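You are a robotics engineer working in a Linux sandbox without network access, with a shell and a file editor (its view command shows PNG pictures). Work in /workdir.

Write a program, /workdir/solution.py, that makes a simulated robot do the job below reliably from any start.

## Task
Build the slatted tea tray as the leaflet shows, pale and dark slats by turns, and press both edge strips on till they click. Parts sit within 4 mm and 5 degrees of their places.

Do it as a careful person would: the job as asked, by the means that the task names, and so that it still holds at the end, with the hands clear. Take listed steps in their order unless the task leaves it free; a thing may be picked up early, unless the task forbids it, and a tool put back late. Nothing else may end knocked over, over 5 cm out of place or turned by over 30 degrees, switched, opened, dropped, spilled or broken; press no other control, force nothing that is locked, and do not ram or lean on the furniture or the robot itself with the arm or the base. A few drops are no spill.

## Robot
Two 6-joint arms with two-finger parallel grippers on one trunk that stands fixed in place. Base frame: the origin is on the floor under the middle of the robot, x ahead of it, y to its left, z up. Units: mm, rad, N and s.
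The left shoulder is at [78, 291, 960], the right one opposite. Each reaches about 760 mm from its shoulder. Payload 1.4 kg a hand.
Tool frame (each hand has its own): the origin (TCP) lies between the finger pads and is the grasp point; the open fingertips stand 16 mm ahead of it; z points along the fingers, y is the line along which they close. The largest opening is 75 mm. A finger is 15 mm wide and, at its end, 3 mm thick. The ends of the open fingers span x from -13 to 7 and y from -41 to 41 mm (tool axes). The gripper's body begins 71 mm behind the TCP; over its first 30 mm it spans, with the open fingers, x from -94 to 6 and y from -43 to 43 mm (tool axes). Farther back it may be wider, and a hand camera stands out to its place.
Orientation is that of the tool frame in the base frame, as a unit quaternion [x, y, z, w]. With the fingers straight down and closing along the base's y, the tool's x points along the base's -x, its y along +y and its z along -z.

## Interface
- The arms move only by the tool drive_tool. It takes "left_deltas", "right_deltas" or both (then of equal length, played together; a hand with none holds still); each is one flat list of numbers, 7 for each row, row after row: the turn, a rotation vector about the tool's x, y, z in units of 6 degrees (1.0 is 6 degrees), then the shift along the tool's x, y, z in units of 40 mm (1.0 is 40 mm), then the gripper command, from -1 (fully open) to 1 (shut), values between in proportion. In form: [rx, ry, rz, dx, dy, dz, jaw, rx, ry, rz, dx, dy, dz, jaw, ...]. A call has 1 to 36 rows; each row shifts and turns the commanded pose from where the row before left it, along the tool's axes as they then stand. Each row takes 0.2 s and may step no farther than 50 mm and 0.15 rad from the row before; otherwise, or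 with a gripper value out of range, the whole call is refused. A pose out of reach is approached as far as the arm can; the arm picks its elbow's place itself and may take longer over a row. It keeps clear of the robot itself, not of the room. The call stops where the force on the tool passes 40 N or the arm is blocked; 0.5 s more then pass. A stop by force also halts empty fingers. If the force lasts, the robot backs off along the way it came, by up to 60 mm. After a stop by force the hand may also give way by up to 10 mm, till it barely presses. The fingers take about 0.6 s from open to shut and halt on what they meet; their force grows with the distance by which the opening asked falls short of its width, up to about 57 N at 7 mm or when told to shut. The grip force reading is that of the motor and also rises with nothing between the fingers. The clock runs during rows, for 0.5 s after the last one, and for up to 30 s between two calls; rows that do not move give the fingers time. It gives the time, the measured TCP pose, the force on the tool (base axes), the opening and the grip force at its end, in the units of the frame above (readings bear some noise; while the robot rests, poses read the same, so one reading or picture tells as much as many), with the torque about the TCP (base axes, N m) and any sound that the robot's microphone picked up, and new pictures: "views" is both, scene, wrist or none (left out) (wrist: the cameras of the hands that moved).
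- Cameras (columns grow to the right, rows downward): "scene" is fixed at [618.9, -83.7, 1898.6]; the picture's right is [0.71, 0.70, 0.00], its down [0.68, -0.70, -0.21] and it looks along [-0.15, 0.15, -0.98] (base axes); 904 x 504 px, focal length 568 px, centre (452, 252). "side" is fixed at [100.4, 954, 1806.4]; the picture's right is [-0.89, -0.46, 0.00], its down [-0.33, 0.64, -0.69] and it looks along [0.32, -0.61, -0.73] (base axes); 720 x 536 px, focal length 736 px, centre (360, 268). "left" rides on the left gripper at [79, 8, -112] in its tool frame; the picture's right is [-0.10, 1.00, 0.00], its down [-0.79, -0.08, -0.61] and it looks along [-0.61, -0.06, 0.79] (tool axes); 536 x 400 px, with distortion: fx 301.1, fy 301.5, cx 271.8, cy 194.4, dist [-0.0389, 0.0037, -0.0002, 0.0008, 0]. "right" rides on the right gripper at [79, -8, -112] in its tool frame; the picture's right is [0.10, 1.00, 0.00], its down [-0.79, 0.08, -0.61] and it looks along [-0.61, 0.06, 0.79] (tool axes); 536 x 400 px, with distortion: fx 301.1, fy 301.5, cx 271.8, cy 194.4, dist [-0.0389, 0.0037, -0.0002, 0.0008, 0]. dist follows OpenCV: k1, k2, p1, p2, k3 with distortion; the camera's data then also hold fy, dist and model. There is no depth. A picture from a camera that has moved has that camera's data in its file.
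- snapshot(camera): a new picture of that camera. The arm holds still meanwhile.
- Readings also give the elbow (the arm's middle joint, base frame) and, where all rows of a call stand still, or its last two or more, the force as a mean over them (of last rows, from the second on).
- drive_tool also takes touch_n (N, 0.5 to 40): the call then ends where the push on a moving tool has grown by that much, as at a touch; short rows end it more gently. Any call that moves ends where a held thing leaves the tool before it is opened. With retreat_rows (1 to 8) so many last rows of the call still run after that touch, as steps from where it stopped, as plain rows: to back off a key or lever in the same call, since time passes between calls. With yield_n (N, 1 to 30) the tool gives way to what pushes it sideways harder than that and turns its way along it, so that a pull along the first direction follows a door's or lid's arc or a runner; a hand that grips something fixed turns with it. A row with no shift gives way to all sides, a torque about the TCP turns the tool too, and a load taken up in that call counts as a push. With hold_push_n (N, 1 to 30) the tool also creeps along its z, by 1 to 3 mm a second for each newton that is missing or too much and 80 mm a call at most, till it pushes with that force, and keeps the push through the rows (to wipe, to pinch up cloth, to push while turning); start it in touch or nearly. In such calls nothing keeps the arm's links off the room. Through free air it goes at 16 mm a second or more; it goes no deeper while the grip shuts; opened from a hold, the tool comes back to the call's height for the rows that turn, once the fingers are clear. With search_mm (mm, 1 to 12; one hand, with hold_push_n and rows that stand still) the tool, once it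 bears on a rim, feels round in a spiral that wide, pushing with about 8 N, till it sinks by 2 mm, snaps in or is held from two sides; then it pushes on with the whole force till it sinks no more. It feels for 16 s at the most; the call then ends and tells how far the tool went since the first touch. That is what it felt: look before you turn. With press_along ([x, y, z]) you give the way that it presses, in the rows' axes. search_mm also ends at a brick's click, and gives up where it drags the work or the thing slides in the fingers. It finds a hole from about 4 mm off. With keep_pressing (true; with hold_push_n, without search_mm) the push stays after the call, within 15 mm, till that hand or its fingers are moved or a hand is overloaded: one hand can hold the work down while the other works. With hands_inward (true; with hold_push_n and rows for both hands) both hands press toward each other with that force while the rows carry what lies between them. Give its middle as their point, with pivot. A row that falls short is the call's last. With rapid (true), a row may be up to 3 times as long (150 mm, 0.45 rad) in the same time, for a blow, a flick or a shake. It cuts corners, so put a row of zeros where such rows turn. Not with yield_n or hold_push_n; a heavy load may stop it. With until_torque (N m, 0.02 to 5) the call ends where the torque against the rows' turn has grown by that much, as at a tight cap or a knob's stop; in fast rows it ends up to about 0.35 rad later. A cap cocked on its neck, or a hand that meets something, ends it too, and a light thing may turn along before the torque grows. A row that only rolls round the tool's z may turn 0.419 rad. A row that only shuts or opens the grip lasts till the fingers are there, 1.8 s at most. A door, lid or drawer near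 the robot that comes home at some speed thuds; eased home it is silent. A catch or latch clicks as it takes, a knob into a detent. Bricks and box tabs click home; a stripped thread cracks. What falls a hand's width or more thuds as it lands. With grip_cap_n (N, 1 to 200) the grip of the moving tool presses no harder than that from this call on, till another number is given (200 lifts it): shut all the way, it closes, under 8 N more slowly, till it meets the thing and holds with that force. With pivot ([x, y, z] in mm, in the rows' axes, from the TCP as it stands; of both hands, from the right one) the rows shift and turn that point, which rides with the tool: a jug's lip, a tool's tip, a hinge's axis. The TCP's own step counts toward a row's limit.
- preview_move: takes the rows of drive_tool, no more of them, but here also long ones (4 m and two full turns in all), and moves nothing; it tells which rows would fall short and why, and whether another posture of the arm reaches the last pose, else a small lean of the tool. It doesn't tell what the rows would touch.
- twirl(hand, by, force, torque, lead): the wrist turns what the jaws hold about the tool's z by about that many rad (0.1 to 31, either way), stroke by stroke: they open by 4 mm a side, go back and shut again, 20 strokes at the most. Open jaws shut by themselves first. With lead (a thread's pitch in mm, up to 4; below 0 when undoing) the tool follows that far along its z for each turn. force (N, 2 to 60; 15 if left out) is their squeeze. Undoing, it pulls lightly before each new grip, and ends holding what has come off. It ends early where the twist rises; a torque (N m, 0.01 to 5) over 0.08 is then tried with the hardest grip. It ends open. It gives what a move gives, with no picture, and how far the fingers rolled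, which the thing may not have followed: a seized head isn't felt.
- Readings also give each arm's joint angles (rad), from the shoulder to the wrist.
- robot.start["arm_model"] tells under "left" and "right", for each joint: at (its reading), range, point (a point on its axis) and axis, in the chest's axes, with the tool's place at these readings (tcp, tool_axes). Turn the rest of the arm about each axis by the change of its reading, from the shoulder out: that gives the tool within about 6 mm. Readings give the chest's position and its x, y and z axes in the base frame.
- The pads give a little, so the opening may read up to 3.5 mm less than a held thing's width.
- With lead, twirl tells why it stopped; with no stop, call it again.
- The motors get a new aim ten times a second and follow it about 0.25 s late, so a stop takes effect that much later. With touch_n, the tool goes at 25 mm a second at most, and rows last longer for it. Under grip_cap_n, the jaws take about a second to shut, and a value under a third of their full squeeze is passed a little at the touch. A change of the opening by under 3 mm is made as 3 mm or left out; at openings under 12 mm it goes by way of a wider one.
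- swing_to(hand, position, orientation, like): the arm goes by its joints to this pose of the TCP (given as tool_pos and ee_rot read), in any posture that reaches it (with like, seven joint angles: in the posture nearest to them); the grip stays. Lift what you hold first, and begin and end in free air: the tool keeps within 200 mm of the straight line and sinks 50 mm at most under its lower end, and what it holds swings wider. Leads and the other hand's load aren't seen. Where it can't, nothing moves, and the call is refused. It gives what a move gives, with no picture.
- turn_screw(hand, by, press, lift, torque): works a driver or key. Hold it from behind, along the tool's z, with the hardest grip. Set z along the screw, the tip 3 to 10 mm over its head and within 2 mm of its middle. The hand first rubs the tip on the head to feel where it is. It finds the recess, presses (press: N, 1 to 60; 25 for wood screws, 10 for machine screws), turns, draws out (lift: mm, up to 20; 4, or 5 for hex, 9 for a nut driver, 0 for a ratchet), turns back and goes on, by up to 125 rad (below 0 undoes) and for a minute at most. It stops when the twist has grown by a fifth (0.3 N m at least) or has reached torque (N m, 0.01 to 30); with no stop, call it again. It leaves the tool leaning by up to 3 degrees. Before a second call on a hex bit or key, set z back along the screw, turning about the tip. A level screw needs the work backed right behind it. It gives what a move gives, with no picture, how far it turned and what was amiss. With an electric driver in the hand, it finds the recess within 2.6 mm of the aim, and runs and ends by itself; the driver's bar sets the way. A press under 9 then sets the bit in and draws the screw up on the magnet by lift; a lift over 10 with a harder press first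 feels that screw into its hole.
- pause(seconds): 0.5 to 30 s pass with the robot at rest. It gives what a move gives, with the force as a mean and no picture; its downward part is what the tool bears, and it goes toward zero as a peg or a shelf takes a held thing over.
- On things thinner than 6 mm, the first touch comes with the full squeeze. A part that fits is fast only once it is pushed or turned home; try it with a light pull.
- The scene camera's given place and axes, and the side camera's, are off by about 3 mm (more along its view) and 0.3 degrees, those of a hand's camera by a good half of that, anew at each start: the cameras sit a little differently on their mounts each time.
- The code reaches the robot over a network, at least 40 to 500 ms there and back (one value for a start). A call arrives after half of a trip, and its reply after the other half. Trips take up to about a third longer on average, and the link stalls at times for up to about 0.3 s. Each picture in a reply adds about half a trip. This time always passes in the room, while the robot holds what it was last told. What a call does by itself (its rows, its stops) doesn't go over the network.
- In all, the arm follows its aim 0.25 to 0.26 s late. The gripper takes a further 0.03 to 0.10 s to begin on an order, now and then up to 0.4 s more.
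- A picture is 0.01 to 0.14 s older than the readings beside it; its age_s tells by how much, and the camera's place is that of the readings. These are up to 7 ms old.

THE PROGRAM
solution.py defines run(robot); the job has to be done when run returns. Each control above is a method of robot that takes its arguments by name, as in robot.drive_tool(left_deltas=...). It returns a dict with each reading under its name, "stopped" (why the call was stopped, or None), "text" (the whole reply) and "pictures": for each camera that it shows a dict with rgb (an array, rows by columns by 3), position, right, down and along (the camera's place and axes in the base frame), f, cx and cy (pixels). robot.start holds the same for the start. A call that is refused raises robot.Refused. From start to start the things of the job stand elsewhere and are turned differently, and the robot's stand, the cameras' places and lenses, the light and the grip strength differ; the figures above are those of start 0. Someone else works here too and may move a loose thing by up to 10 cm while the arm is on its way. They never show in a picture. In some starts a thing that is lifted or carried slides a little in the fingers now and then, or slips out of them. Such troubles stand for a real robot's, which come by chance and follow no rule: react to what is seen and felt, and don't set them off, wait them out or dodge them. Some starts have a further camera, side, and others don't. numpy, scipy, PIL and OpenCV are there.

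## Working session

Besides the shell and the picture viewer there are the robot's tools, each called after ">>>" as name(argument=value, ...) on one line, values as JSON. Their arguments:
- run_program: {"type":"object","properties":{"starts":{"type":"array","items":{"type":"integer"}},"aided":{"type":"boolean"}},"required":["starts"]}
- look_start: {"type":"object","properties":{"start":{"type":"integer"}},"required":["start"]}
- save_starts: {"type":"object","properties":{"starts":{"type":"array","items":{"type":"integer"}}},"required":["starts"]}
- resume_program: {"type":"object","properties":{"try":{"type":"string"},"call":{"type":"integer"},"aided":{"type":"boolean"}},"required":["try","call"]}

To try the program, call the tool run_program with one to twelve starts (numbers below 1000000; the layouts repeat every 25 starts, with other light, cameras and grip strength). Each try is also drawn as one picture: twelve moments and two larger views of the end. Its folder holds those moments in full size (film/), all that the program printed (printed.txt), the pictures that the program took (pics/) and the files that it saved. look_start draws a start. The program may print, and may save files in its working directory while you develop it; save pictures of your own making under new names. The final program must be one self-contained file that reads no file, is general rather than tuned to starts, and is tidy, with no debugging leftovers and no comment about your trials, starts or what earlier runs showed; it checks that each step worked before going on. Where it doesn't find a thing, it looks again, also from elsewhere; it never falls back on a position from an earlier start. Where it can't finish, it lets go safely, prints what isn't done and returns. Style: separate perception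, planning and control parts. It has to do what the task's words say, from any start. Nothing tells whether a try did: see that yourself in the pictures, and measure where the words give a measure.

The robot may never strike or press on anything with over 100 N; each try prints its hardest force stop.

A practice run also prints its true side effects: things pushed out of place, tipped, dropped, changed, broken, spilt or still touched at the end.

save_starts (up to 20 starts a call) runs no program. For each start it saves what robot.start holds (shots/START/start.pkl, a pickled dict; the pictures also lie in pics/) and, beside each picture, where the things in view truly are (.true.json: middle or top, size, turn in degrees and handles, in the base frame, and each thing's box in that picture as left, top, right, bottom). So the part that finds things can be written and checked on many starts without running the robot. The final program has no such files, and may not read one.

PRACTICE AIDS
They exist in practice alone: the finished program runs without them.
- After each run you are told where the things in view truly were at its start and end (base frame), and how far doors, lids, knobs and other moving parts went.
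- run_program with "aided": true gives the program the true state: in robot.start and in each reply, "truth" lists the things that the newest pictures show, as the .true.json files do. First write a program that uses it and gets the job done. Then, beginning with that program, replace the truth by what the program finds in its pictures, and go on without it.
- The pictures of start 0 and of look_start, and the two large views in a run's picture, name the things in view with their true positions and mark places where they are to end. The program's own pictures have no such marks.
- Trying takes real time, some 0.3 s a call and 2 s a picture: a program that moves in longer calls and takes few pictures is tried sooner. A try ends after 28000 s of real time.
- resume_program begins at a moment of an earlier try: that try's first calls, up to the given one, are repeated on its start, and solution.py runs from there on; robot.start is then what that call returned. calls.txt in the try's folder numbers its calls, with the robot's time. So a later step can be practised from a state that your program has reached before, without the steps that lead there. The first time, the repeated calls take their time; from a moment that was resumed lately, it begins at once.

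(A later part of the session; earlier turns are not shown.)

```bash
                self.trim = miss_between(self.hand.calibration.reading_for(tool), self.command)
        return False

    def relax(self):
        """Brings the command back to where the hand is, so that it stops pushing."""
        self.trim = np.zeros(6)
        self.drive(self._line(self.command, self.hand.reading, 10))

    def picture(self):
        """A picture of the hand's camera, once the arm is still."""
        hand = self.hand
        for _ in range(4):
            picture = self.robot.snapshot(camera=hand.name)["pictures"][hand.name]
            reading = camera_pose(picture) @ inverse(hand.camera.local)
            moved = np.linalg.norm((reading - hand.reading)[:3, 3])
            hand.note(reading)
            if moved < 1.0:
                break
        return picture
E
cat > src/i_job.py <<'E'


# ======================================================================================
# Control: the hands' skills
# ======================================================================================

class Worker:
    """Carries out plans, looking before and after each step."""

    def __init__(self, robot):
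        self.robot, self.world = robot, World(robot.start)
        self.arms = {hand: Arm(robot, hand) for hand in self.world.hands}

    def other(self, hand):
        return next(each for each in self.world.hands if each is not hand)

    def look(self, *hands, lengthwise=None):
        return self.world.look({hand: self.arms[hand].picture() for hand in hands}, lengthwise)

    def look_for(self, part, *hands):
        """Looks, and makes sure that the part is where it is thought to be."""
        if not (self.look(*hands, lengthwise=None if part.kind is FRAME else part) and self.world.sees(part)):
            raise Mishap(f"the {part.kind.name} is not where it was")

    def go(self, hand, tool):
        if np.linalg.norm((hand.pose - tool)[:3, 3]) > 25:
            self.arms[hand].travel(tool)

    def park(self, hand):
        self.go(hand, park_pose(hand))

    def approach(self, hand, tool):
        """Goes over a pose, after the other hand has made way."""
        other = self.other(hand)
        if hand.side * (tool[1, 3] - other.pose[1, 3]) < 200 and np.linalg.norm((tool - other.pose)[:2, 3]) < 330:
            self.park(other)
        self.arms[hand].travel(tool)

    def survey(self):
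        """Finds all that lies loose: with the fixed cameras, and what these miss with the hands' own."""
        world = self.world
        for hand in world.hands:
            self.park(hand)
        for part in world.those(LOOSE):
            part.state = LOST
        for name in world.cameras:
            if world.those(LOST):
                world.survey(world.fixed_view(name, self.robot.snapshot(camera=name)["pictures"][name]))
        if world.those(LOST):
            self.look_round()

    def look_round(self):
        """Each hand looks over its half of the table, which also calibrates it."""
        world = self.world
        for hand in world.hands:
            self.arms[hand].set_opening(75)
            for tool in lookout_poses(world, hand):
                self.arms[hand].travel(tool)
                picture = self.arms[hand].picture()
                if world.look({hand: picture}) and world.those(LOST):
                    world.survey(world.hand_view(hand, picture))
            self.park(hand)

    def take(self, part, stance):
        hand, kind = stance.grasp.hand, part.kind
        arm = self.arms[hand]
        part.node.local = stance.where

        def tool(rise=0.0):
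            return shifted(part.pose @ stance.grasp.tool, rise * UP)

        arm.set_opening(stance.opening)
        self.approach(hand, tool())
        self.look_for(part, hand)
        arm.slide(tool(kind.size[2] + 8), rests=1)
        self.look_for(part, hand)
        arm.settle(tool(kind.size[2] + 8), 1.5, 1.0 * DEG)
        arm.slide(tool(), pace=8)
        arm.settle(tool(), 2.0, 1.2 * DEG, tries=3, upright=0.7)
        if hand.pose[2, 3] > tool()[2, 3] + 4:
            raise Mishap(f"the fingers did not get down round the {kind.name}")
        arm.open_to(0)
        if abs(hand.opening - kind.grip_width) > 4:
            raise Mishap(f"the fingers did not close on the {kind.name}")
        held = inverse(hand.pose) @ part.pose
        across = np.array([0, np.sign(held[1, 1]), 0])
        along = unit(held[:3, 0] * (1, 0, 1))
        held = pose(held[:3, 3] * (1, 0, 1), np.c_[along, across, np.cross(along, across)])
        part.put(HELD, hand.pose @ held, spread((2.0, 1.2, 1.5), (1.2, 1.5, 0.7)), hand.node)
        hand.load = part

    def tool_for(self, hand, where):
        """The tool's pose that has its load at a pose."""
        return where @ inverse(hand.load.node.local)

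    def let_go(self, hand, opening):
        part, hand.load = hand.load, None
        self.arms[hand].open_to(opening)
        return part

    def lay_down(self, hand, where):
        """Sets the load on the table, or on what lies there, and lets go."""
        arm, part = self.arms[hand], hand.load
        self.approach(hand, self.tool_for(hand, where))
        self.look(hand, lengthwise=part)
        arm.slide(self.tool_for(hand, shifted(where, 8 * UP)))
        arm.settle(self.tool_for(hand, shifted(where, 8 * UP)), 1.5, 0.7 * DEG)
        arm.slide(self.tool_for(hand, shifted(where, -2.5 * UP)), pace=5)
        rest = flat_pose(*part.pose[:2, 3], where[2, 3], yaw_of(part.pose))
        self.let_go(hand, part.kind.grip_width + 10).put(LOOSE, rest, lying(3, 2))
        arm.rise()
        self.look_for(part, hand)

    def carry_out(self, transfer):
        hand = transfer.take.grasp.hand
        self.take(transfer.part, transfer.take)
        if transfer.place is None:
            self.lay_down(hand, transfer.leave.where)
        else:
            self.seat(hand, transfer)

    def seat(self, hand, transfer):
        """Lines the load up over its place in the frame, works it in, and lets go."""
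        world, arm, part = self.world, self.arms[hand], hand.load
        kind, watcher = part.kind, self.other(hand)
        local = kind.places[transfer.place]
        if transfer.leave.where[:3, 0] @ (world.frame.pose @ local)[:3, 0] < 0:
            local = local @ HALF_TURN
        entry = kind.entry_z - local[2, 3]
        arm.travel(self.tool_for(hand, world.frame.pose @ local))
        self.arms[watcher].set_opening(75)
        self.go(watcher, watch_pose(watcher, world.frame.pose[:3, 3]))
        self._look_at_load(hand)
        for _ in range(5):
            self._line_up(hand, local, entry + 4)
            if self._work_in(hand, local, entry):
                self._look_at_load(hand)
                if self._is_in(part, local):
                    break
        else:
            raise Mishap(f"the {kind.name} does not go in")
        arm.relax()
        rest = world.frame.pose @ shifted(local, self._rest_height(kind) * UP)
        self.let_go(hand, transfer.leave.opening).put(SEATED, rest, spread((1.5, 1.0, 2.0), (1.5, 1.0, 0.7)), world.frame.node)
        part.place = transfer.place
        arm.rise()
        self.look_for(part, hand, watcher)

    def _look_at_load(self, hand):
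        part = hand.load
        if not (self.look(hand, self.other(hand), lengthwise=part) and self.world.sees(self.world.frame)):
            raise Mishap("the frame is not where it was")
        if not self.world.sees(part):
            raise Mishap(f"the {part.kind.name} has shifted in the fingers")

    def offsets(self, part, local):
        """How far the part's two ends lie from where they belong: along, across and up."""
        ends = np.outer(SIDES, (part.kind.size[0] / 2, 0, 0))
        return transform(inverse(self.world.frame.pose @ local) @ part.pose, ends) - ends

    def _over(self, hand, local, height, aside=(0, 0, 0)):
        """The tool's pose that has its load so high over a place, and aside along, across and in yaw."""
        return self.tool_for(hand, self.world.frame.pose @ local @ flat_pose(*aside[:2], height, aside[2]))

    def _line_up(self, hand, local, height):
        arm, part = self.arms[hand], hand.load
        play = np.array(part.kind.play)
        arm.slide(self._over(hand, local, height), pace=8)
        for _ in range(3):
            arm.settle(self._over(hand, local, height), 0.6 * play.min(), play[1] / part.kind.size[0], upright=2.5)
            self._look_at_load(hand)
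            if (np.abs(self.offsets(part, local)[:, :2]) < np.maximum(0.7 * play, 0.9)).all():
                break

    @staticmethod
    def _rest_height(kind):
        return 5.0 if kind is STRIP else 0.0

    def _is_in(self, part, local):
        offsets = self.offsets(part, local)
        return (np.abs(offsets[:, :2]) < 3.2).all() and offsets[:, 2].max() < self._rest_height(part.kind) + 3

    def _work_in(self, hand, local, entry):
        """Lowers the load with a light push, and wiggles it where it catches."""
        arm, part = self.arms[hand], hand.load
        floor, stalls = self._rest_height(part.kind), 0
        heights = self.offsets(part, local)[:, 2]
        while stalls < 3:
            inside = heights.max() < entry - 14
            aim = max(floor - 3, heights.max() - (30 if inside else 8))
            arm.slide(self._over(hand, local, aim), pace=5)
            before, heights = heights, self.offsets(part, local)[:, 2]
            if heights.max() < floor + 2:
                return True
            if heights.max() > before.max() - 2.5:
                stalls += 1
                self._wiggle(hand, local, heights.mean() - 3 - stalls, 2.0 + 1.5 * stalls)
                heights = self.offsets(part, local)[:, 2]
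        return heights.max() < floor + 2

    def _wiggle(self, hand, local, height, size):
        phases = np.linspace(0, 2 * np.pi, 31)[1:]
        turn = size / hand.load.kind.size[0] * 2
        self.arms[hand].trace([self._over(hand, local, height, (0.6 * size * np.sin(2 * phase), size * np.sin(3 * phase),
                                                                turn * np.sin(phase))) for phase in phases])

    def pull_frame(self, goal):
        """Grips a long wall of the frame and slides it over the table to the goal."""
        world, frame = self.world, self.world.frame
        plan = plan_pull(world, goal)
        if plan is None:
            raise Mishap("no hand reaches the frame")
        hand, grip = plan
        arm = self.arms[hand]
        arm.set_opening(40)
        self.approach(hand, frame.pose @ grip)
        self.look_for(frame, hand)
        arm.slide(frame.pose @ grip, pace=10)
        arm.settle(frame.pose @ grip, 2.5, 1.5 * DEG, tries=2)
        arm.open_to(0)
        if abs(hand.opening - (91 - INNER_Y)) > 4:
            raise Mishap("the fingers did not close on the frame's wall")
        held = inverse(hand.pose) @ frame.pose
        arm.slide(goal @ grip, pace=6)
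        arm.settle(goal @ grip, 3.0, 1.5 * DEG, upright=4, gain=0.9)
        arm.relax()
        reached = hand.pose @ held
        frame.put(LOOSE, flat_pose(*reached[:2, 3], TABLE_Z, yaw_of(reached)), lying(5, 3))
        arm.open_to(36)
        arm.rise()
        self.look_for(frame, hand)

    def hook(self, part):
        """Draws a part nearer with the shut fingertips."""
        push = plan_hook(self.world, part)
        if push is None:
            raise Mishap(f"a {part.kind.name} is out of reach")
        hand = push.hand
        arm = self.arms[hand]
        arm.set_opening(0)
        self.approach(hand, push.tool)
        for rise in (35, 18):
            self.look_for(part, hand)
            push = plan_hook(self.world, part) or push
            arm.slide(shifted(push.tool, rise * UP), pace=8, rests=2)
        arm.settle(shifted(push.tool, 18 * UP), 2.0, 1.5 * DEG)
        arm.slide(shifted(push.tool, -2 * UP), pace=5, rests=1)
        arm.slide(shifted(push.tool, push.shift - 2 * UP), pace=7)
        arm.slide(shifted(hand.pose, -6 * unit(push.shift) + 25 * UP))
        self.survey()

    def press_strip(self, part):
        """Presses the strip beside each peg till it clicks home."""
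        for end in SIDES:
            spot = np.array([end * (PEG_X - 14), 0, STRIP.size[2]])
            push = plan_press(self.world, transform(part.pose, spot))
            if push is None:
                raise Mishap("no hand reaches the edge strip")
            arm = self.arms[push.hand]
            arm.set_opening(0)
            self.approach(push.hand, push.tool)
            self.look_for(part, push.hand)
            tool = fingertips_at(transform(part.pose, spot), push.tool[:3, :3])
            arm.slide(shifted(tool, 8 * UP))
            arm.settle(shifted(tool, 8 * UP), 2.0, 1.5 * DEG)
            for depth in range(12, 70, 7):
                arm.slide(shifted(tool, -depth * UP), pace=4)
                if "click" in arm.heard or arm.force[2] > 31:
                    break
            arm.slide(shifted(tool, 10 * UP), pace=10)
            part.sigma = spread((1, 1, 4), (1.5, 2, 0.5))
            arm.rise()
            self.look_for(part, push.hand)


# ======================================================================================
# The job
# ======================================================================================

class Job:
    def __init__(self, robot):
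        self.worker = Worker(robot)
        self.world = self.worker.world

    def open_places(self, kind):
        filled = [part.place for part in self.world.those(SEATED, kind)]
        return [place for place in range(kind.count) if place not in filled]

    def make_room(self):
        """Stacks the strips at the table's edge and draws the frame up, so that the hands reach all of it."""
        world, worker = self.world, self.worker
        lower, upper = sorted(world.those(LOOSE, STRIP), key=lambda part: part.pose[0, 3])
        worker.carry_out(plan_move(world, lower, front_spot(world, [lower, upper])))
        worker.carry_out(plan_move(world, upper, shifted(lower.pose, STRIP.size[2] * UP)))
        worker.pull_frame(frame_spot(world))

    def advance(self, kind):
        """One step toward having a further part of this kind in the frame."""
        world, places = self.world, self.open_places(kind)
        parts = sorted(uncovered(world, world.those(LOOSE, kind)), key=lambda part: part.pose[0, 3])
        if not parts:
            raise Mishap(f"a {kind.name} is not to be seen")
        transfer = plan_direct(world, kind, places) or plan_relay(world, parts[0], places)
        if transfer is None:
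            self.worker.hook(parts[0])
            return
        self.worker.carry_out(transfer)
        if kind is STRIP and transfer.place is not None:
            self.worker.press_strip(transfer.part)

    def do(self):
        self.worker.survey()
        self.worker.look_round()
        self.make_room()
        for kind in LEAFLET_ORDER:
            for _ in range(12):
                if self.open_places(kind):
                    self.advance(kind)
        for hand in self.world.hands:
            self.worker.park(hand)


def run(robot):
    Job(robot).do()
E
cat > dev/trace.py <<'E'
import pickle, time, traceback, os
np.set_printoptions(precision=1, suppress=True, linewidth=220)
_T={'t':0,'n':0,'calls':0,'depth':0,'w':None,'looks':[]}
def _p(*a): print('%6.1f #%d'%(_T['t'],_T['calls']),' '*_T['depth'],*a)
def _d(P): return '(%.1f %.1f %.1f|%.1f)'%(*P[:3,3],yaw_of(P)/DEG)
def _s(x):
    if isinstance(x,Part): return x.kind.name+_d(x.pose)
    if isinstance(x,(Hand,Kind)): return x.name
    if isinstance(x,Transfer): return '%s %s off%.0f p%.0f open%.0f ->%s pl%s c%.1f/%.1f'%(_s(x.part),x.take.grasp.hand.name,x.take.grasp.offset,x.take.grasp.pitch/DEG,x.take.opening,_d(x.leave.where),x.place,x.take.cost,x.leave.cost)
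    if isinstance(x,Push): return 'push %s %s %s by %s c%.1f'%(x.hand.name,x.tool[:3,3],np.array(hand_angles(x.tool[:3,:3]))/DEG,x.shift,x.cost)
    if isinstance(x,np.ndarray) and x.shape==(4,4): return _d(x)
    if isinstance(x,float): return '%.1f'%x
    return str(x) if isinstance(x,(int,bool,np.bool_,str)) else ''
def _trace(cls,name,after=None):
    f=getattr(cls,name)
    def g(self,*a,**k):
        if not after: _p(name,*[_s(x) for x in a])
        _T['depth']+=1
        try: r=f(self,*a,**k)
        except Mishap as e:
            if not hasattr(e,'told'): e.told=1; _p('MISHAP',e)
            raise
        finally: _T['depth']-=1
        if after: after(self,r,*a,**k)
        return r
    setattr(cls,name,g)
for n in ('survey','look_round','carry_out','pull_frame','hook','press_strip','_wiggle','_work_in'): _trace(Worker,n)
def _after_drive(self,r,*a,**k):
    h=self.hand; e=miss_between(self.command,h.reading); line=''
    w=_T['w']
    if h.load and _T.get('local') is not None: line=str(w.offsets(h.load,_T['local']).ravel())
    snd=[l for l in self.heard.split('\n') if l and not l.startswith(('left','right','chest','t:'))]
    _p('.',h.name[0],h.pose[:3,3],'e',e[:3],e[3:]/DEG,'F',self.force,'o%.1f'%h.opening,line,*snd)
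_trace(Arm,'drive',_after_drive)
_off=Worker._over
def _over(self,hand,local,*a): _T['local']=local; return _off(self,hand,local,*a)
Worker._over=_over
_lg=Worker.let_go
def _let(self,*a): _T['local']=None; return _lg(self,*a)
Worker.let_go=_let
_acc=World._accept
def _accept(self,views,outlines):
    ch={h.name[0]:step_between(h.node.mean,h.node.local) for h in views}
    ims=[]
    for v in views.values():
        im=np.clip(v.image,0,255).astype(np.uint8)[...,::-1].copy(); im=cv2.resize(im,None,fx=1.5,fy=1.5)
        for o in outlines:
            if o.view is v:
                for q,w,e in zip(o.geometry()[1],o.weights,o.misses()):
                    cv2.circle(im,tuple(int(c) for c in ((q+0.5)*1.5-0.5)*16),14,(0,255,0) if w>0 and abs(e)<0.6 else (255,255,0) if w>0 and abs(e)<1.2 else (0,0,255),-1,cv2.LINE_AA,4)
        ims.append(im)
    mv={p:step_between(p.node.mean,p.node.local) for p in self.known()}
    r=_acc(self,views,outlines); _T['n']+=1
    cv2.imwrite('look%03d.jpg'%_T['n'],np.hstack(ims))
    line=' '.join('%s%s%s'%(k,v[:3],v[3:]/DEG) for k,v in ch.items())
    ms=' '.join('%s%d'%(p.kind.name[:2],p.match*100)+('*' if np.linalg.norm(mv[p][:3])>1.5 else '') for p in self.known() if p.match is not None)
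    for h in views:
        if h.load:
            line+=' grip%s%s'%(mv[h.load][:3],mv[h.load][3:]/DEG)
            if _T.get('local') is not None: line+=' off'+str(_T['w'].offsets(h.load,_T['local']).ravel())
    _p('LOOK',_T['n'],'ok' if r else 'FAILED',line,ms)
    return r
World._accept=_accept
_trace(World,'survey',lambda self,r,v:_p('SURVEY',*[_s(p) if p.state==LOOSE else p.state for p in self.parts]))
_ph=plan_hook
def plan_hook(*a):
    r=_ph(*a); _p(_s(r)); return r
class _Robot:
    def __init__(s,r): s.r=r; s.start=r.start; s.Refused=r.Refused
    def __getattr__(s,n):
        def g(**k):
            r=getattr(s.r,n)(**k); _T['calls']+=1; _T['t']=r.get('t',_T['t']); return r
        return g
_wi=Worker.__init__
def _init(self,robot): _wi(self,robot); _T['w']=self
Worker.__init__=_init
_run=run
def run(robot):
    t=time.time()
    try: _run(_Robot(robot))
    except Exception: print(traceback.format_exc()[-900:])
    w=_T['w'].world
    print('.\n'*400); print('END cpu %.0f wall %.0f'%(time.process_time(),time.time()-t),[p.state for p in w.parts].count(SEATED),'seated')
E
python3 dev/build.py dev/trace.py; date
```

```text
1922 lines
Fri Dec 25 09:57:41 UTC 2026
```

>>> run_program(starts=[8])

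```text
start 8: the program ran to its end; ended at 129 s after 59 calls; force stops 0; side effects: none; picture: runs/009_start8/film.png
truly, at the start (base frame, mm): tea tray frame middle [564.0, 32.0, 775.0], turned -102.0 degrees; drip pan middle [549.0, 410.0, 751.0], turned -2.0 degrees; notched bearer middle [465.0, 301.0, 750.0], turned -6.0 degrees; notched bearer middle [484.0, 233.0, 750.0], turned -2.0 degrees; pale slat middle [337.0, -197.0, 746.0], turned -91.0 degrees; dark slat middle [563.0, -244.0, 746.0], turned -89.0 degrees; pale slat middle [404.0, -196.0, 746.0], turned -95.0 degrees; dark slat middle [611.0, -239.0, 746.0], turned -88.0 degrees; pale slat middle [455.0, -242.0, 746.0], turned -92.0 degrees; dark slat middle [712.0, -255.0, 746.0], turned 13.0 degrees; pale slat middle [502.0, -221.0, 746.0], turned -91.0 degrees; edge strip middle [360.0, 44.0, 746.0], turned -90.0 degrees; edge strip middle [411.0, 45.0, 746.0], turned -90.0 degrees
truly, at the end (base frame, mm): tea tray frame middle [564.0, 32.0, 775.0], turned -102.0 degrees; drip pan middle [549.0, 410.0, 751.0], turned -2.0 degrees; notched bearer middle [465.0, 301.0, 750.0], turned -6.0 degrees; notched bearer middle [484.0, 233.0, 750.0], turned -2.0 degrees; pale slat middle [337.0, -197.0, 746.0], turned -91.0 degrees; dark slat middle [563.0, -244.0, 746.0], turned -89.0 degrees; pale slat middle [404.0, -196.0, 746.0], turned -95.0 degrees; dark slat middle [611.0, -239.0, 746.0], turned -88.0 degrees; pale slat middle [455.0, -242.0, 746.0], turned -92.0 degrees; dark slat middle [712.0, -255.0, 746.0], turned 13.0 degrees; pale slat middle [502.0, -221.0, 746.0], turned -91.0 degrees; edge strip middle [312.0, 33.0, 746.0], turned -90.0 degrees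; edge strip middle [310.0, 31.0, 758.0], turned -90.0 degrees
 . l [316.2  37.5 842.3] e [ 0.6  2.1 -3. ] [ 0.2  0.7 -0. ] F [ 2.3 -1.2 -1.8] o29.3 
 119.4 #53   LOOK 13 ok l[ 0.2  0.5 -0. ][-0.   0.1  0. ] grip[ 0.2 -1.2  3.4][-0.1  1.8 -0.7] fr80 ed54* pa100 pa88 pa100 da100 da99 da98
 122.8 #54   . l [315.7  34.  779.6] e [ 0.7 -0.6  0.4] [-0.1  0.3  0.2] F [-1.7  1.8  0.2] o29.3 
 124.5 #55   . l [315.3  34.3 771.3] e [ 0.2 -0.5  2.6] [-0.1  0.1  0.3] F [-0.2  0.3  2. ] o29.3 
 126.1 #56   . l [315.3  34.1 770.8] e [ 0.3 -0.6  2.1] [-0.3  0.1  0.3] F [-0.2  0.5  0.5] o40.2 
 128.1 #57   . l [313.8  35.9 838.4] e [-1.3  1.7 -4.6] [ 0.5  0.4 -0. ] F [ 0.5  0.8 -2.4] o40.2 
 128.1 #59   LOOK 14 ok l[-0.1  0.5  0.2][-0. -0.  0.] fr80 ed51 pa100 pa90 pa100 da100 da98
 128.1 #59   MISHAP the edge strip is not where it was
     ~~~~^^^^^^^^^^^^^^^
  File "solution.py", line 1836, in run
    Job(robot).do()
    ~~~~~~~~~~~~~^^
  File "solution.py", line 1826, in do
    self.make_room()
    ~~~~~~~~~~~~~~^^
  File "solution.py", line 1806, in make_room
    worker.carry_out(plan_move(world, upper, shifted(lower.pose, STRIP.size[2] * UP)))
    ~~~~~~~~~~~~~~~~^^^^^^^^^^^^^^^^^^^^^^^^^^^^^^^^^^^^^^^^^^^^^^^^^^^^^^^^^^^^^^^^^^
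  File "solution.py", line 1857, in g
    try: r=f(self,*a,**k)
           ~^^^^^^^^^^^^^
  File "solution.py", line 1630, in carry_out
    self.lay_down(hand, transfer.leave.where)
    ~~~~~~~~~~~~~^^^^^^^^^^^^^^^^^^^^^^^^^^^^
  File "solution.py", line 1624, in lay_down
    self.look_for(part, hand)
    ~~~~~~~~~~~~~^^^^^^^^^^^^
  File "solution.py", line 1535, in look_for
    raise Mishap(f"the {part.kind.name} is not where it was")
<run_path>.Mishap: the edge strip is not where it was

.
.
.
.
.
.
.
.
.
.
.
.
.
.
.
.
.
.
.
.
.
.
.
.
.
.
.
.
.
.
.
.
.
.
.
.
.
.
.
.
.
.
.
.
.
.
.
.
.
.
.
.
.
.
.
.
.
.
.
.
.
.
.
.
.
.
.
.
.
.
.
.
.
.
.
.
.
.
.
.
.
.
.
.
.
.
.
.
.
.
.
.
.
.
.
.
.
.
.
.
.
.
.
.
.
.
.
.
.
.
.
.
.
.
.
.
.
.
.
.
.
.
.
.
.
.
.
.
.
.
.
.
.
.
.
.
.
.
.
.
.
.
.
.
.
.
.
.
.
.
.
.
.
.
.
.
.
.
.
.
.
.
.
.
.
.
.
.
.
.
.
.
.
.
.
.
.
.
.
.
.
.
.
.
.
.
.
.
.
.
.
.
.
.
.
.
.
.
.
.
.
.
.
.
.
.
.
.
.
.
.
.
.
.
.
.
.
.
.
.
.
.
.
.
.
.
.
.
.
.
.
.
.
.
.
.
.
.
.
.
.
.
.
.
.
.
.
.
.
.
.
.
.
.
.
.
.
.
.
.
.
.
.
.
.
.
.
.
.
.
.
.
.
.
.
.
.
.
.
.
.
.
.
.
.
.
.
.
.
.
.
.
.
.
.
.
.
.
.
.
.
.
.
.
.
.
.
.
.
.
.
.
.
.
.
.
.
.
.
.
.
.
.
.
.
.
.
.
.
.
.
.
.
.
.
.
.
.
.
.
.
.
.
.
.
.
.
.
.
.
.
.
.
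.
.
.
.
.
.
.
.
.
.
.
.
.
.
.
.
.
.
.
.
.
.
.
.
.
.
.
.
.
.
.
.
.
.
.
.
.
.
.
.
.
.
.
.
.
.
.

END cpu 12 wall 94 0 seated
```

```bash
cd /workdir && wc -l src/*.py dev/*.py && cat dev/trace.py && cat src/a_head.py src/b_models.py
```

```text
   162 src/a_head.py
   153 src/b_models.py
   289 src/c_fit.py
   126 src/d_survey.py
   134 src/e_kinematics.py
   195 src/f_world.py
   307 src/g_plan.py
   146 src/h_control.py
   324 src/i_job.py
    19 dev/base.py
     4 dev/build.py
    11 dev/crop.py
     5 dev/err1.py
    71 dev/explore_head.py
    27 dev/fing.py
    25 dev/geo1.py
    53 dev/geo2.py
    51 dev/kin0.py
    27 dev/lay.py
    25 dev/lib.py
    11 dev/mont.py
    20 dev/test_survey.py
    14 dev/top.py
    37 dev/tour.py
    28 dev/tourfit.py
    83 dev/trace.py
    20 dev/x1.py
  2367 total
import pickle, time, traceback, os
np.set_printoptions(precision=1, suppress=True, linewidth=220)
_T={'t':0,'n':0,'calls':0,'depth':0,'w':None,'looks':[]}
def _p(*a): print('%6.1f #%d'%(_T['t'],_T['calls']),' '*_T['depth'],*a)
def _d(P): return '(%.1f %.1f %.1f|%.1f)'%(*P[:3,3],yaw_of(P)/DEG)
def _s(x):
    if isinstance(x,Part): return x.kind.name+_d(x.pose)
    if isinstance(x,(Hand,Kind)): return x.name
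    if isinstance(x,Transfer): return '%s %s off%.0f p%.0f open%.0f ->%s pl%s c%.1f/%.1f'%(_s(x.part),x.take.grasp.hand.name,x.take.grasp.offset,x.take.grasp.pitch/DEG,x.take.opening,_d(x.leave.where),x.place,x.take.cost,x.leave.cost)
    if isinstance(x,Push): return 'push %s %s %s by %s c%.1f'%(x.hand.name,x.tool[:3,3],np.array(hand_angles(x.tool[:3,:3]))/DEG,x.shift,x.cost)
    if isinstance(x,np.ndarray) and x.shape==(4,4): return _d(x)
    if isinstance(x,float): return '%.1f'%x
    return str(x) if isinstance(x,(int,bool,np.bool_,str)) else ''
def _trace(cls,name,after=None):
    f=getattr(cls,name)
    def g(self,*a,**k):
        if not after: _p(name,*[_s(x) for x in a])
        _T['depth']+=1
        try: r=f(self,*a,**k)
        except Mishap as e:
            if not hasattr(e,'told'): e.told=1; _p('MISHAP',e)
            raise
        finally: _T['depth']-=1
        if after: after(self,r,*a,**k)
        return r
    setattr(cls,name,g)
for n in ('survey','look_round','carry_out','pull_frame','hook','press_strip','_wiggle','_work_in'): _trace(Worker,n)
def _after_drive(self,r,*a,**k):
    h=self.hand; e=miss_between(self.command,h.reading); line=''
    w=_T['w']
    if h.load and _T.get('local') is not None: line=str(w.offsets(h.load,_T['local']).ravel())
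    snd=[l for l in self.heard.split('\n') if l and not l.startswith(('left','right','chest','t:'))]
    _p('.',h.name[0],h.pose[:3,3],'e',e[:3],e[3:]/DEG,'F',self.force,'o%.1f'%h.opening,line,*snd)
_trace(Arm,'drive',_after_drive)
_off=Worker._over
def _over(self,hand,local,*a): _T['local']=local; return _off(self,hand,local,*a)
Worker._over=_over
_lg=Worker.let_go
def _let(self,*a): _T['local']=None; return _lg(self,*a)
Worker.let_go=_let
_acc=World._accept
def _accept(self,views,outlines):
    ch={h.name[0]:step_between(h.node.mean,h.node.local) for h in views}
    ims=[]
    for v in views.values():
        im=np.clip(v.image,0,255).astype(np.uint8)[...,::-1].copy(); im=cv2.resize(im,None,fx=1.5,fy=1.5)
        for o in outlines:
            if o.view is v:
                for q,w,e in zip(o.geometry()[1],o.weights,o.misses()):
                    cv2.circle(im,tuple(int(c) for c in ((q+0.5)*1.5-0.5)*16),14,(0,255,0) if w>0 and abs(e)<0.6 else (255,255,0) if w>0 and abs(e)<1.2 else (0,0,255),-1,cv2.LINE_AA,4)
        ims.append(im)
    mv={p:step_between(p.node.mean,p.node.local) for p in self.known()}
    r=_acc(self,views,outlines); _T['n']+=1
    cv2.imwrite('look%03d.jpg'%_T['n'],np.hstack(ims))
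    line=' '.join('%s%s%s'%(k,v[:3],v[3:]/DEG) for k,v in ch.items())
    ms=' '.join('%s%d'%(p.kind.name[:2],p.match*100)+('*' if np.linalg.norm(mv[p][:3])>1.5 else '') for p in self.known() if p.match is not None)
    for h in views:
        if h.load:
            line+=' grip%s%s'%(mv[h.load][:3],mv[h.load][3:]/DEG)
            if _T.get('local') is not None: line+=' off'+str(_T['w'].offsets(h.load,_T['local']).ravel())
    _p('LOOK',_T['n'],'ok' if r else 'FAILED',line,ms)
    return r
World._accept=_accept
_trace(World,'survey',lambda self,r,v:_p('SURVEY',*[_s(p) if p.state==LOOSE else p.state for p in self.parts]))
_ph=plan_hook
def plan_hook(*a):
    r=_ph(*a); _p(_s(r)); return r
class _Robot:
    def __init__(s,r): s.r=r; s.start=r.start; s.Refused=r.Refused
    def __getattr__(s,n):
        def g(**k):
            r=getattr(s.r,n)(**k); _T['calls']+=1; _T['t']=r.get('t',_T['t']); return r
        return g
_wi=Worker.__init__
def _init(self,robot): _wi(self,robot); _T['w']=self
Worker.__init__=_init
_run=run
def run(robot):
    t=time.time()
    try: _run(_Robot(robot))
    except Exception: print(traceback.format_exc()[-900:])
    w=_T['w'].world
    print('.\n'*400); print('END cpu %.0f wall %.0f'%(time.process_time(),time.time()-t),[p.state for p in w.parts].count(SEATED),'seated')
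"""Builds the slatted tea tray with two arms.

Parts of this file: geometry, the kit's and the robot's models, perception, planning, control
and the job itself. Lengths are in mm and poses are 4 x 4 matrices in the base frame.
"""
import functools
import itertools
from dataclasses import dataclass

import cv2
import numpy as np
from scipy.spatial import ConvexHull
from scipy.spatial.transform import Rotation

# ======================================================================================
# Geometry
# ======================================================================================

DEG = np.pi / 180
UP = np.array([0.0, 0.0, 1.0])


def rotation(vector):
    return cv2.Rodrigues(np.asarray(vector, float))[0]


def rotation_vector(matrix):
    return Rotation.from_matrix(matrix).as_rotvec()


def pose(position=(0, 0, 0), axes=None):
    matrix = np.eye(4)
    matrix[:3, 3] = position
    if axes is not None:
        matrix[:3, :3] = axes
    return matrix


def flat_pose(x, y, z, yaw=0.0):
    return pose((x, y, z), rotation((0, 0, yaw)))


def inverse(matrix):
    return pose(-matrix[:3, :3].T @ matrix[:3, 3], matrix[:3, :3].T)


def transform(matrix, points):
    return np.asarray(points) @ matrix[:3, :3].T + matrix[:3, 3]


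def step_pose(step):
    """The pose for six numbers: a shift and a rotation vector."""
    return pose(step[:3], rotation(step[3:]))


def step_between(start, end):
    """The shift and rotation vector from one pose to another, in the first one's axes."""
    relative = inverse(start) @ end
    return np.r_[relative[:3, 3], rotation_vector(relative[:3, :3])]


def shifted(matrix, shift):
    return pose(matrix[:3, 3] + shift, matrix[:3, :3])


def blend(start, end, share):
    return start @ step_pose(step_between(start, end) * share)


def yaw_of(matrix):
    return np.arctan2(matrix[1, 0], matrix[0, 0])


def wrap(angle, period=2 * np.pi):
    return (angle + period / 2) % period - period / 2


def unit(vectors):
    return vectors / np.maximum(np.linalg.norm(vectors, axis=-1, keepdims=True), 1e-9)


def spread(shift, turn_deg):
    """Six standard deviations, from those of the shift and of the turn."""
    return np.r_[np.ones(3) * shift, np.ones(3) * turn_deg * DEG]


class Solid:
    """A convex piece of one material."""

    def __init__(self, corners, material):
        self.corners = np.asarray(corners, float)
        self.material = material
        self.hull = ConvexHull(self.corners)
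        self.planes = np.unique(np.round(self.hull.equations, 5) + 0.0, axis=0)

    def depth(self, points):
        """Roughly how far the points lie outside; below zero inside."""
        return (points @ self.planes[:, :3].T + self.planes[:, 3]).max(axis=-1)

    def edges(self):
        """Each edge's two ends and the normals of its two faces."""
        normals = self.hull.equations[:, :3]
        for face, corners in enumerate(self.hull.simplices):
            for k, other in enumerate(self.hull.neighbors[face]):
                if face < other and normals[face] @ normals[other] < 0.999:
                    start, end = self.corners[np.delete(corners, k)]
                    yield start, end, normals[face], normals[other]

    def hit(self, origin, rays):
        """Where rays from one origin enter (inf for a miss), and the normal there."""
        slope = rays @ self.planes[:, :3].T
        slope[np.abs(slope) < 1e-9] = 1e-9
        reach = -(self.planes[:, :3] @ origin + self.planes[:, 3]) / slope
        entries = np.where(slope < 0, reach, -np.inf)
        face, entry = entries.argmax(axis=1), entries.max(axis=1)
        leave = np.where(slope > 0, reach, np.inf).min(axis=1)
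        return np.where((entry < leave) & (entry > 0), entry, np.inf), self.planes[face, :3]


def box(xs, ys, zs, material):
    return Solid(list(itertools.product(xs, ys, zs)), material)


def ring(x, y, z, radius, count):
    angles = (np.arange(count) + 0.5) * 2 * np.pi / count
    return np.c_[x + radius * np.cos(angles), y + radius * np.sin(angles), np.full(count, z)]


class Shape:
    """A union of solids, with points along its edges that can be sought in pictures."""

    def __init__(self, solids, spacing=None):
        self.solids = solids
        corners = np.vstack([solid.corners for solid in solids])
        self.low, self.high = corners.min(axis=0), corners.max(axis=0)
        self.bounds = box(*zip(self.low - 0.1, self.high + 0.1), None)
        self.points = np.zeros((0, 3))
        if spacing:
            self._sample_edges(spacing)

    def _sample_edges(self, spacing):
        found = []
        for solid in self.solids:
            for start, end, first, second in solid.edges():
                length = np.linalg.norm(end - start)
                if length < 1.0:
                    continue
                count = int(np.ceil(length / spacing))
                along = (end - start) / length
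                points = start + np.outer((np.arange(count) + 0.5) / count, end - start)
                bare = np.ones(count, bool)
                for normal, other in ((first, second), (second, first)):
                    probes = points + 0.1 * (normal - unit(other - normal * (other @ normal)))
                    for neighbour in self.solids:
                        if neighbour is not solid and neighbour.material == solid.material:
                            bare &= neighbour.depth(probes) > 0
                found += [np.r_[point, along * length / count, first, second] for point in points[bare]]
        found = np.array(found)
        self.points, self.tangents, self.first_faces, self.second_faces = np.split(found, 4, axis=1)

    def depth(self, points):
        return np.min([solid.depth(points) for solid in self.solids], axis=0)


# ======================================================================================
# Models of the kit. A part's origin is the middle of its underside, x runs along it.
# ======================================================================================

TABLE, PALE, DARK, WALNUT, BLACK, BRASS, HOLE, ROBOT = range(8)
COLOURS = np.array([(215, 207, 185), (222, 178, 108), (140, 85, 58), (112, 74, 62), (52, 52, 57),
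                    (165, 122, 35), (35, 22, 16), (58, 58, 58)], float)
SIDES = (-1, 1)

TABLE_Z = 740.0
FLOOR_Z, POCKET_Z, WALL_Z, PEG_Z = 8.0, 35.0, 60.2, 70.0
INNER_X, INNER_Y = 136.4, 71.2
POCKET_Y, POCKET_HALF, POCKET_END = 40.0, 6.7, 144.4
PEG_X, PEG_Y = 120.0, 76.0
NOTCH_PITCH, NOTCH_HALF, NOTCH_Z = 37.0, 12.6, 13.0


def both_ways(half):
    return -half, half


def frame_shape():
    solids = [box(both_ways(150), both_ways(91), (0, FLOOR_Z), WALNUT)]
    inner, outer = POCKET_Y - POCKET_HALF, POCKET_Y + POCKET_HALF
    for side in SIDES:
        solids += [box(both_ways(150), (side * INNER_Y, side * 91), (FLOOR_Z, WALL_Z), WALNUT),
                   box((side * INNER_X, side * 150), both_ways(INNER_Y), (FLOOR_Z, POCKET_Z), WALNUT),
                   box((side * POCKET_END, side * 150), both_ways(INNER_Y), (POCKET_Z, WALL_Z), WALNUT)]
        solids += [box((side * INNER_X, side * POCKET_END), span, (POCKET_Z, WALL_Z), WALNUT)
                   for span in ((-INNER_Y, -outer), both_ways(inner), (outer, INNER_Y))]
        for end in SIDES:
            rings = [ring(end * PEG_X, side * PEG_Y, z, radius, 8)
                     for z, radius in ((WALL_Z, 3.0), (WALL_Z + 6.5, 3.0), (PEG_Z, 1.5))]
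            solids.append(Solid(np.vstack(rings), BRASS))
    return Shape(solids, 4.0)


def pan_shape():
    """A black tub with a rib for a handle. Only its outer edges show."""
    corners = [(end * (134 - inset - a), side * (69 - inset - b), z) for end in SIDES for side in SIDES
               for inset, z in ((5, 0), (0, 21)) for a, b in ((0, 7), (2, 2), (7, 0))]
    return Shape([Solid(corners, BLACK)], 4.0)


def bearer_shape():
    solids = [box(both_ways(143), both_ways(6), (0, NOTCH_Z), PALE)]
    for tooth in range(-4, 4):
        start, end = tooth * NOTCH_PITCH + NOTCH_HALF, (tooth + 1) * NOTCH_PITCH - NOTCH_HALF
        foot = (start if tooth > -4 else -143, end if tooth < 3 else 143)
        top = (start + 1.8 if tooth > -4 else -143, end - 1.8 if tooth < 3 else 143)
        solids.append(Solid([(x, side * 6, z) for side in SIDES
                             for span, z in ((foot, NOTCH_Z), (foot, 18), (top, 20)) for x in span], PALE))
    return Shape(solids, 3.0)


def slat_shape(material):
    return Shape([box(both_ways(69.5), both_ways(12), (0, 12), material)], 3.0)


def strip_shape():
    holes = [Solid(np.vstack([ring(end * PEG_X, 0, z, 3.8, 10) for z in (-0.05, 12.05)]), HOLE) for end in SIDES]
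    return Shape([box(both_ways(150), both_ways(15), (0, 12), WALNUT)] + holes, 4.0)


@dataclass(eq=False)
class Kind:
    """One sort of part: its shape, how it is held and where it goes in the frame."""

    name: str
    shape: Shape
    count: int
    grip_width: float = 0.0
    tips_z: float = 3.0         # of the fingertips over the part's underside
    grip_range: float = 0.0     # how far from the middle it may be held
    most_pitch: float = 30 * DEG
    entry_z: float = WALL_Z     # of its underside in the frame, where it first meets something
    play: tuple = (1.0, 1.0)    # along and across, as it goes in
    places: tuple = ()

    @property
    def size(self):
        return self.shape.high - self.shape.low

    @property
    def material(self):
        return self.shape.solids[0].material


def slat_kind(name, material, notches):
    places = tuple(flat_pose(notch * NOTCH_PITCH, 0, POCKET_Z + NOTCH_Z, 90 * DEG) for notch in notches)
    return Kind(name, slat_shape(material), len(places), 24, tips_z=2, grip_range=20, play=(1.7, 2.0), places=places)


FRAME = Kind("frame", frame_shape(), 1)
PAN = Kind("drip pan", pan_shape(), 1, 10, tips_z=7, grip_range=24, most_pitch=25 * DEG, play=(3.0, 3.0),
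           places=(flat_pose(0, 0, FLOOR_Z),))
BEARER = Kind("bearer", bearer_shape(), 2, 12, grip_range=56, play=(1.4, 0.7),
              places=tuple(flat_pose(0, side * POCKET_Y, POCKET_Z) for side in SIDES))
PALE_SLAT = slat_kind("pale slat", PALE, (-3, -1, 1, 3))
DARK_SLAT = slat_kind("dark slat", DARK, (-2, 0, 2))
STRIP = Kind("edge strip", strip_shape(), 2, 30, tips_z=4, grip_range=60, entry_z=PEG_Z, play=(1.8, 1.8),
             places=tuple(flat_pose(0, side * PEG_Y, WALL_Z) for side in SIDES))
KINDS = (FRAME, PAN, STRIP, BEARER, PALE_SLAT, DARK_SLAT)
LEAFLET_ORDER = (PAN, BEARER, PALE_SLAT, DARK_SLAT, STRIP)


# ======================================================================================
# Models of the hand, in the tool frame
# ======================================================================================

TIP = np.array([0.0, 0.0, 16.0])
FINGER_SECTIONS = ((16, -8, 7, 3), (-15, -26, 7, 7.5), (-55, -54, 7, 23), (-72, -66, 7, 23))


def finger_shape(side, margin):
    """A finger whose pad lies in the plane y = 0. A section is its z, back, front and thickness."""
    rims = [[(x, side * y, z + margin) for x in (back - margin, front + margin) for y in (-margin, thick + margin)]
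            for z, back, front, thick in FINGER_SECTIONS]
    return Shape([Solid(lower + upper, ROBOT) for lower, upper in zip(rims, rims[1:])])


FINGERS = {side: finger_shape(side, 1.2) for side in SIDES}
PALM = Shape([box((-95, 8), both_ways(44), (-105, -62), ROBOT), box((-78, -10), both_ways(34), (-200, -105), ROBOT)])
CAMERA_MOUNT = Shape([box((62, 108), both_ways(24), (-146, -103), ROBOT),
                      box((-10, 80), both_ways(14), (-160, -128), ROBOT)])


BODY_POINTS = np.array([*itertools.product(np.linspace(-94, 8, 6), np.linspace(-43, 43, 5), (-71, -101)),
                        *((x, y, z) for x, z in ((68, -120), (90, -104), (108, -127)) for y in (-20, 0, 20))])


@functools.lru_cache(None)
def hand_points(opening):
    """Points all over the hand's surface, to test its clearance."""
    rims = np.array([[(x, side * (opening / 2 + y), z) for side in SIDES for x in np.linspace(back, front, 4)
                      for y in (0, thick)] for z, back, front, thick in FINGER_SECTIONS])
    return np.vstack([np.linspace(lower, upper, 5).reshape(-1, 3) for lower, upper in zip(rims, rims[1:])]
                     + [BODY_POINTS])


DOWN = np.diag([-1.0, 1.0, -1.0])


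def hand_axes(yaw, pitch=0.0, roll=0.0):
    """Fingers down and closing across the yaw; the pitch leans them along it, the roll to its left."""
    return rotation((0, 0, yaw)) @ rotation((roll, 0, 0)) @ rotation((0, -pitch, 0)) @ DOWN


def hand_angles(axes):
    yaw, roll, back = Rotation.from_matrix(axes @ DOWN).as_euler("ZXY")
    return yaw, -back, roll
```

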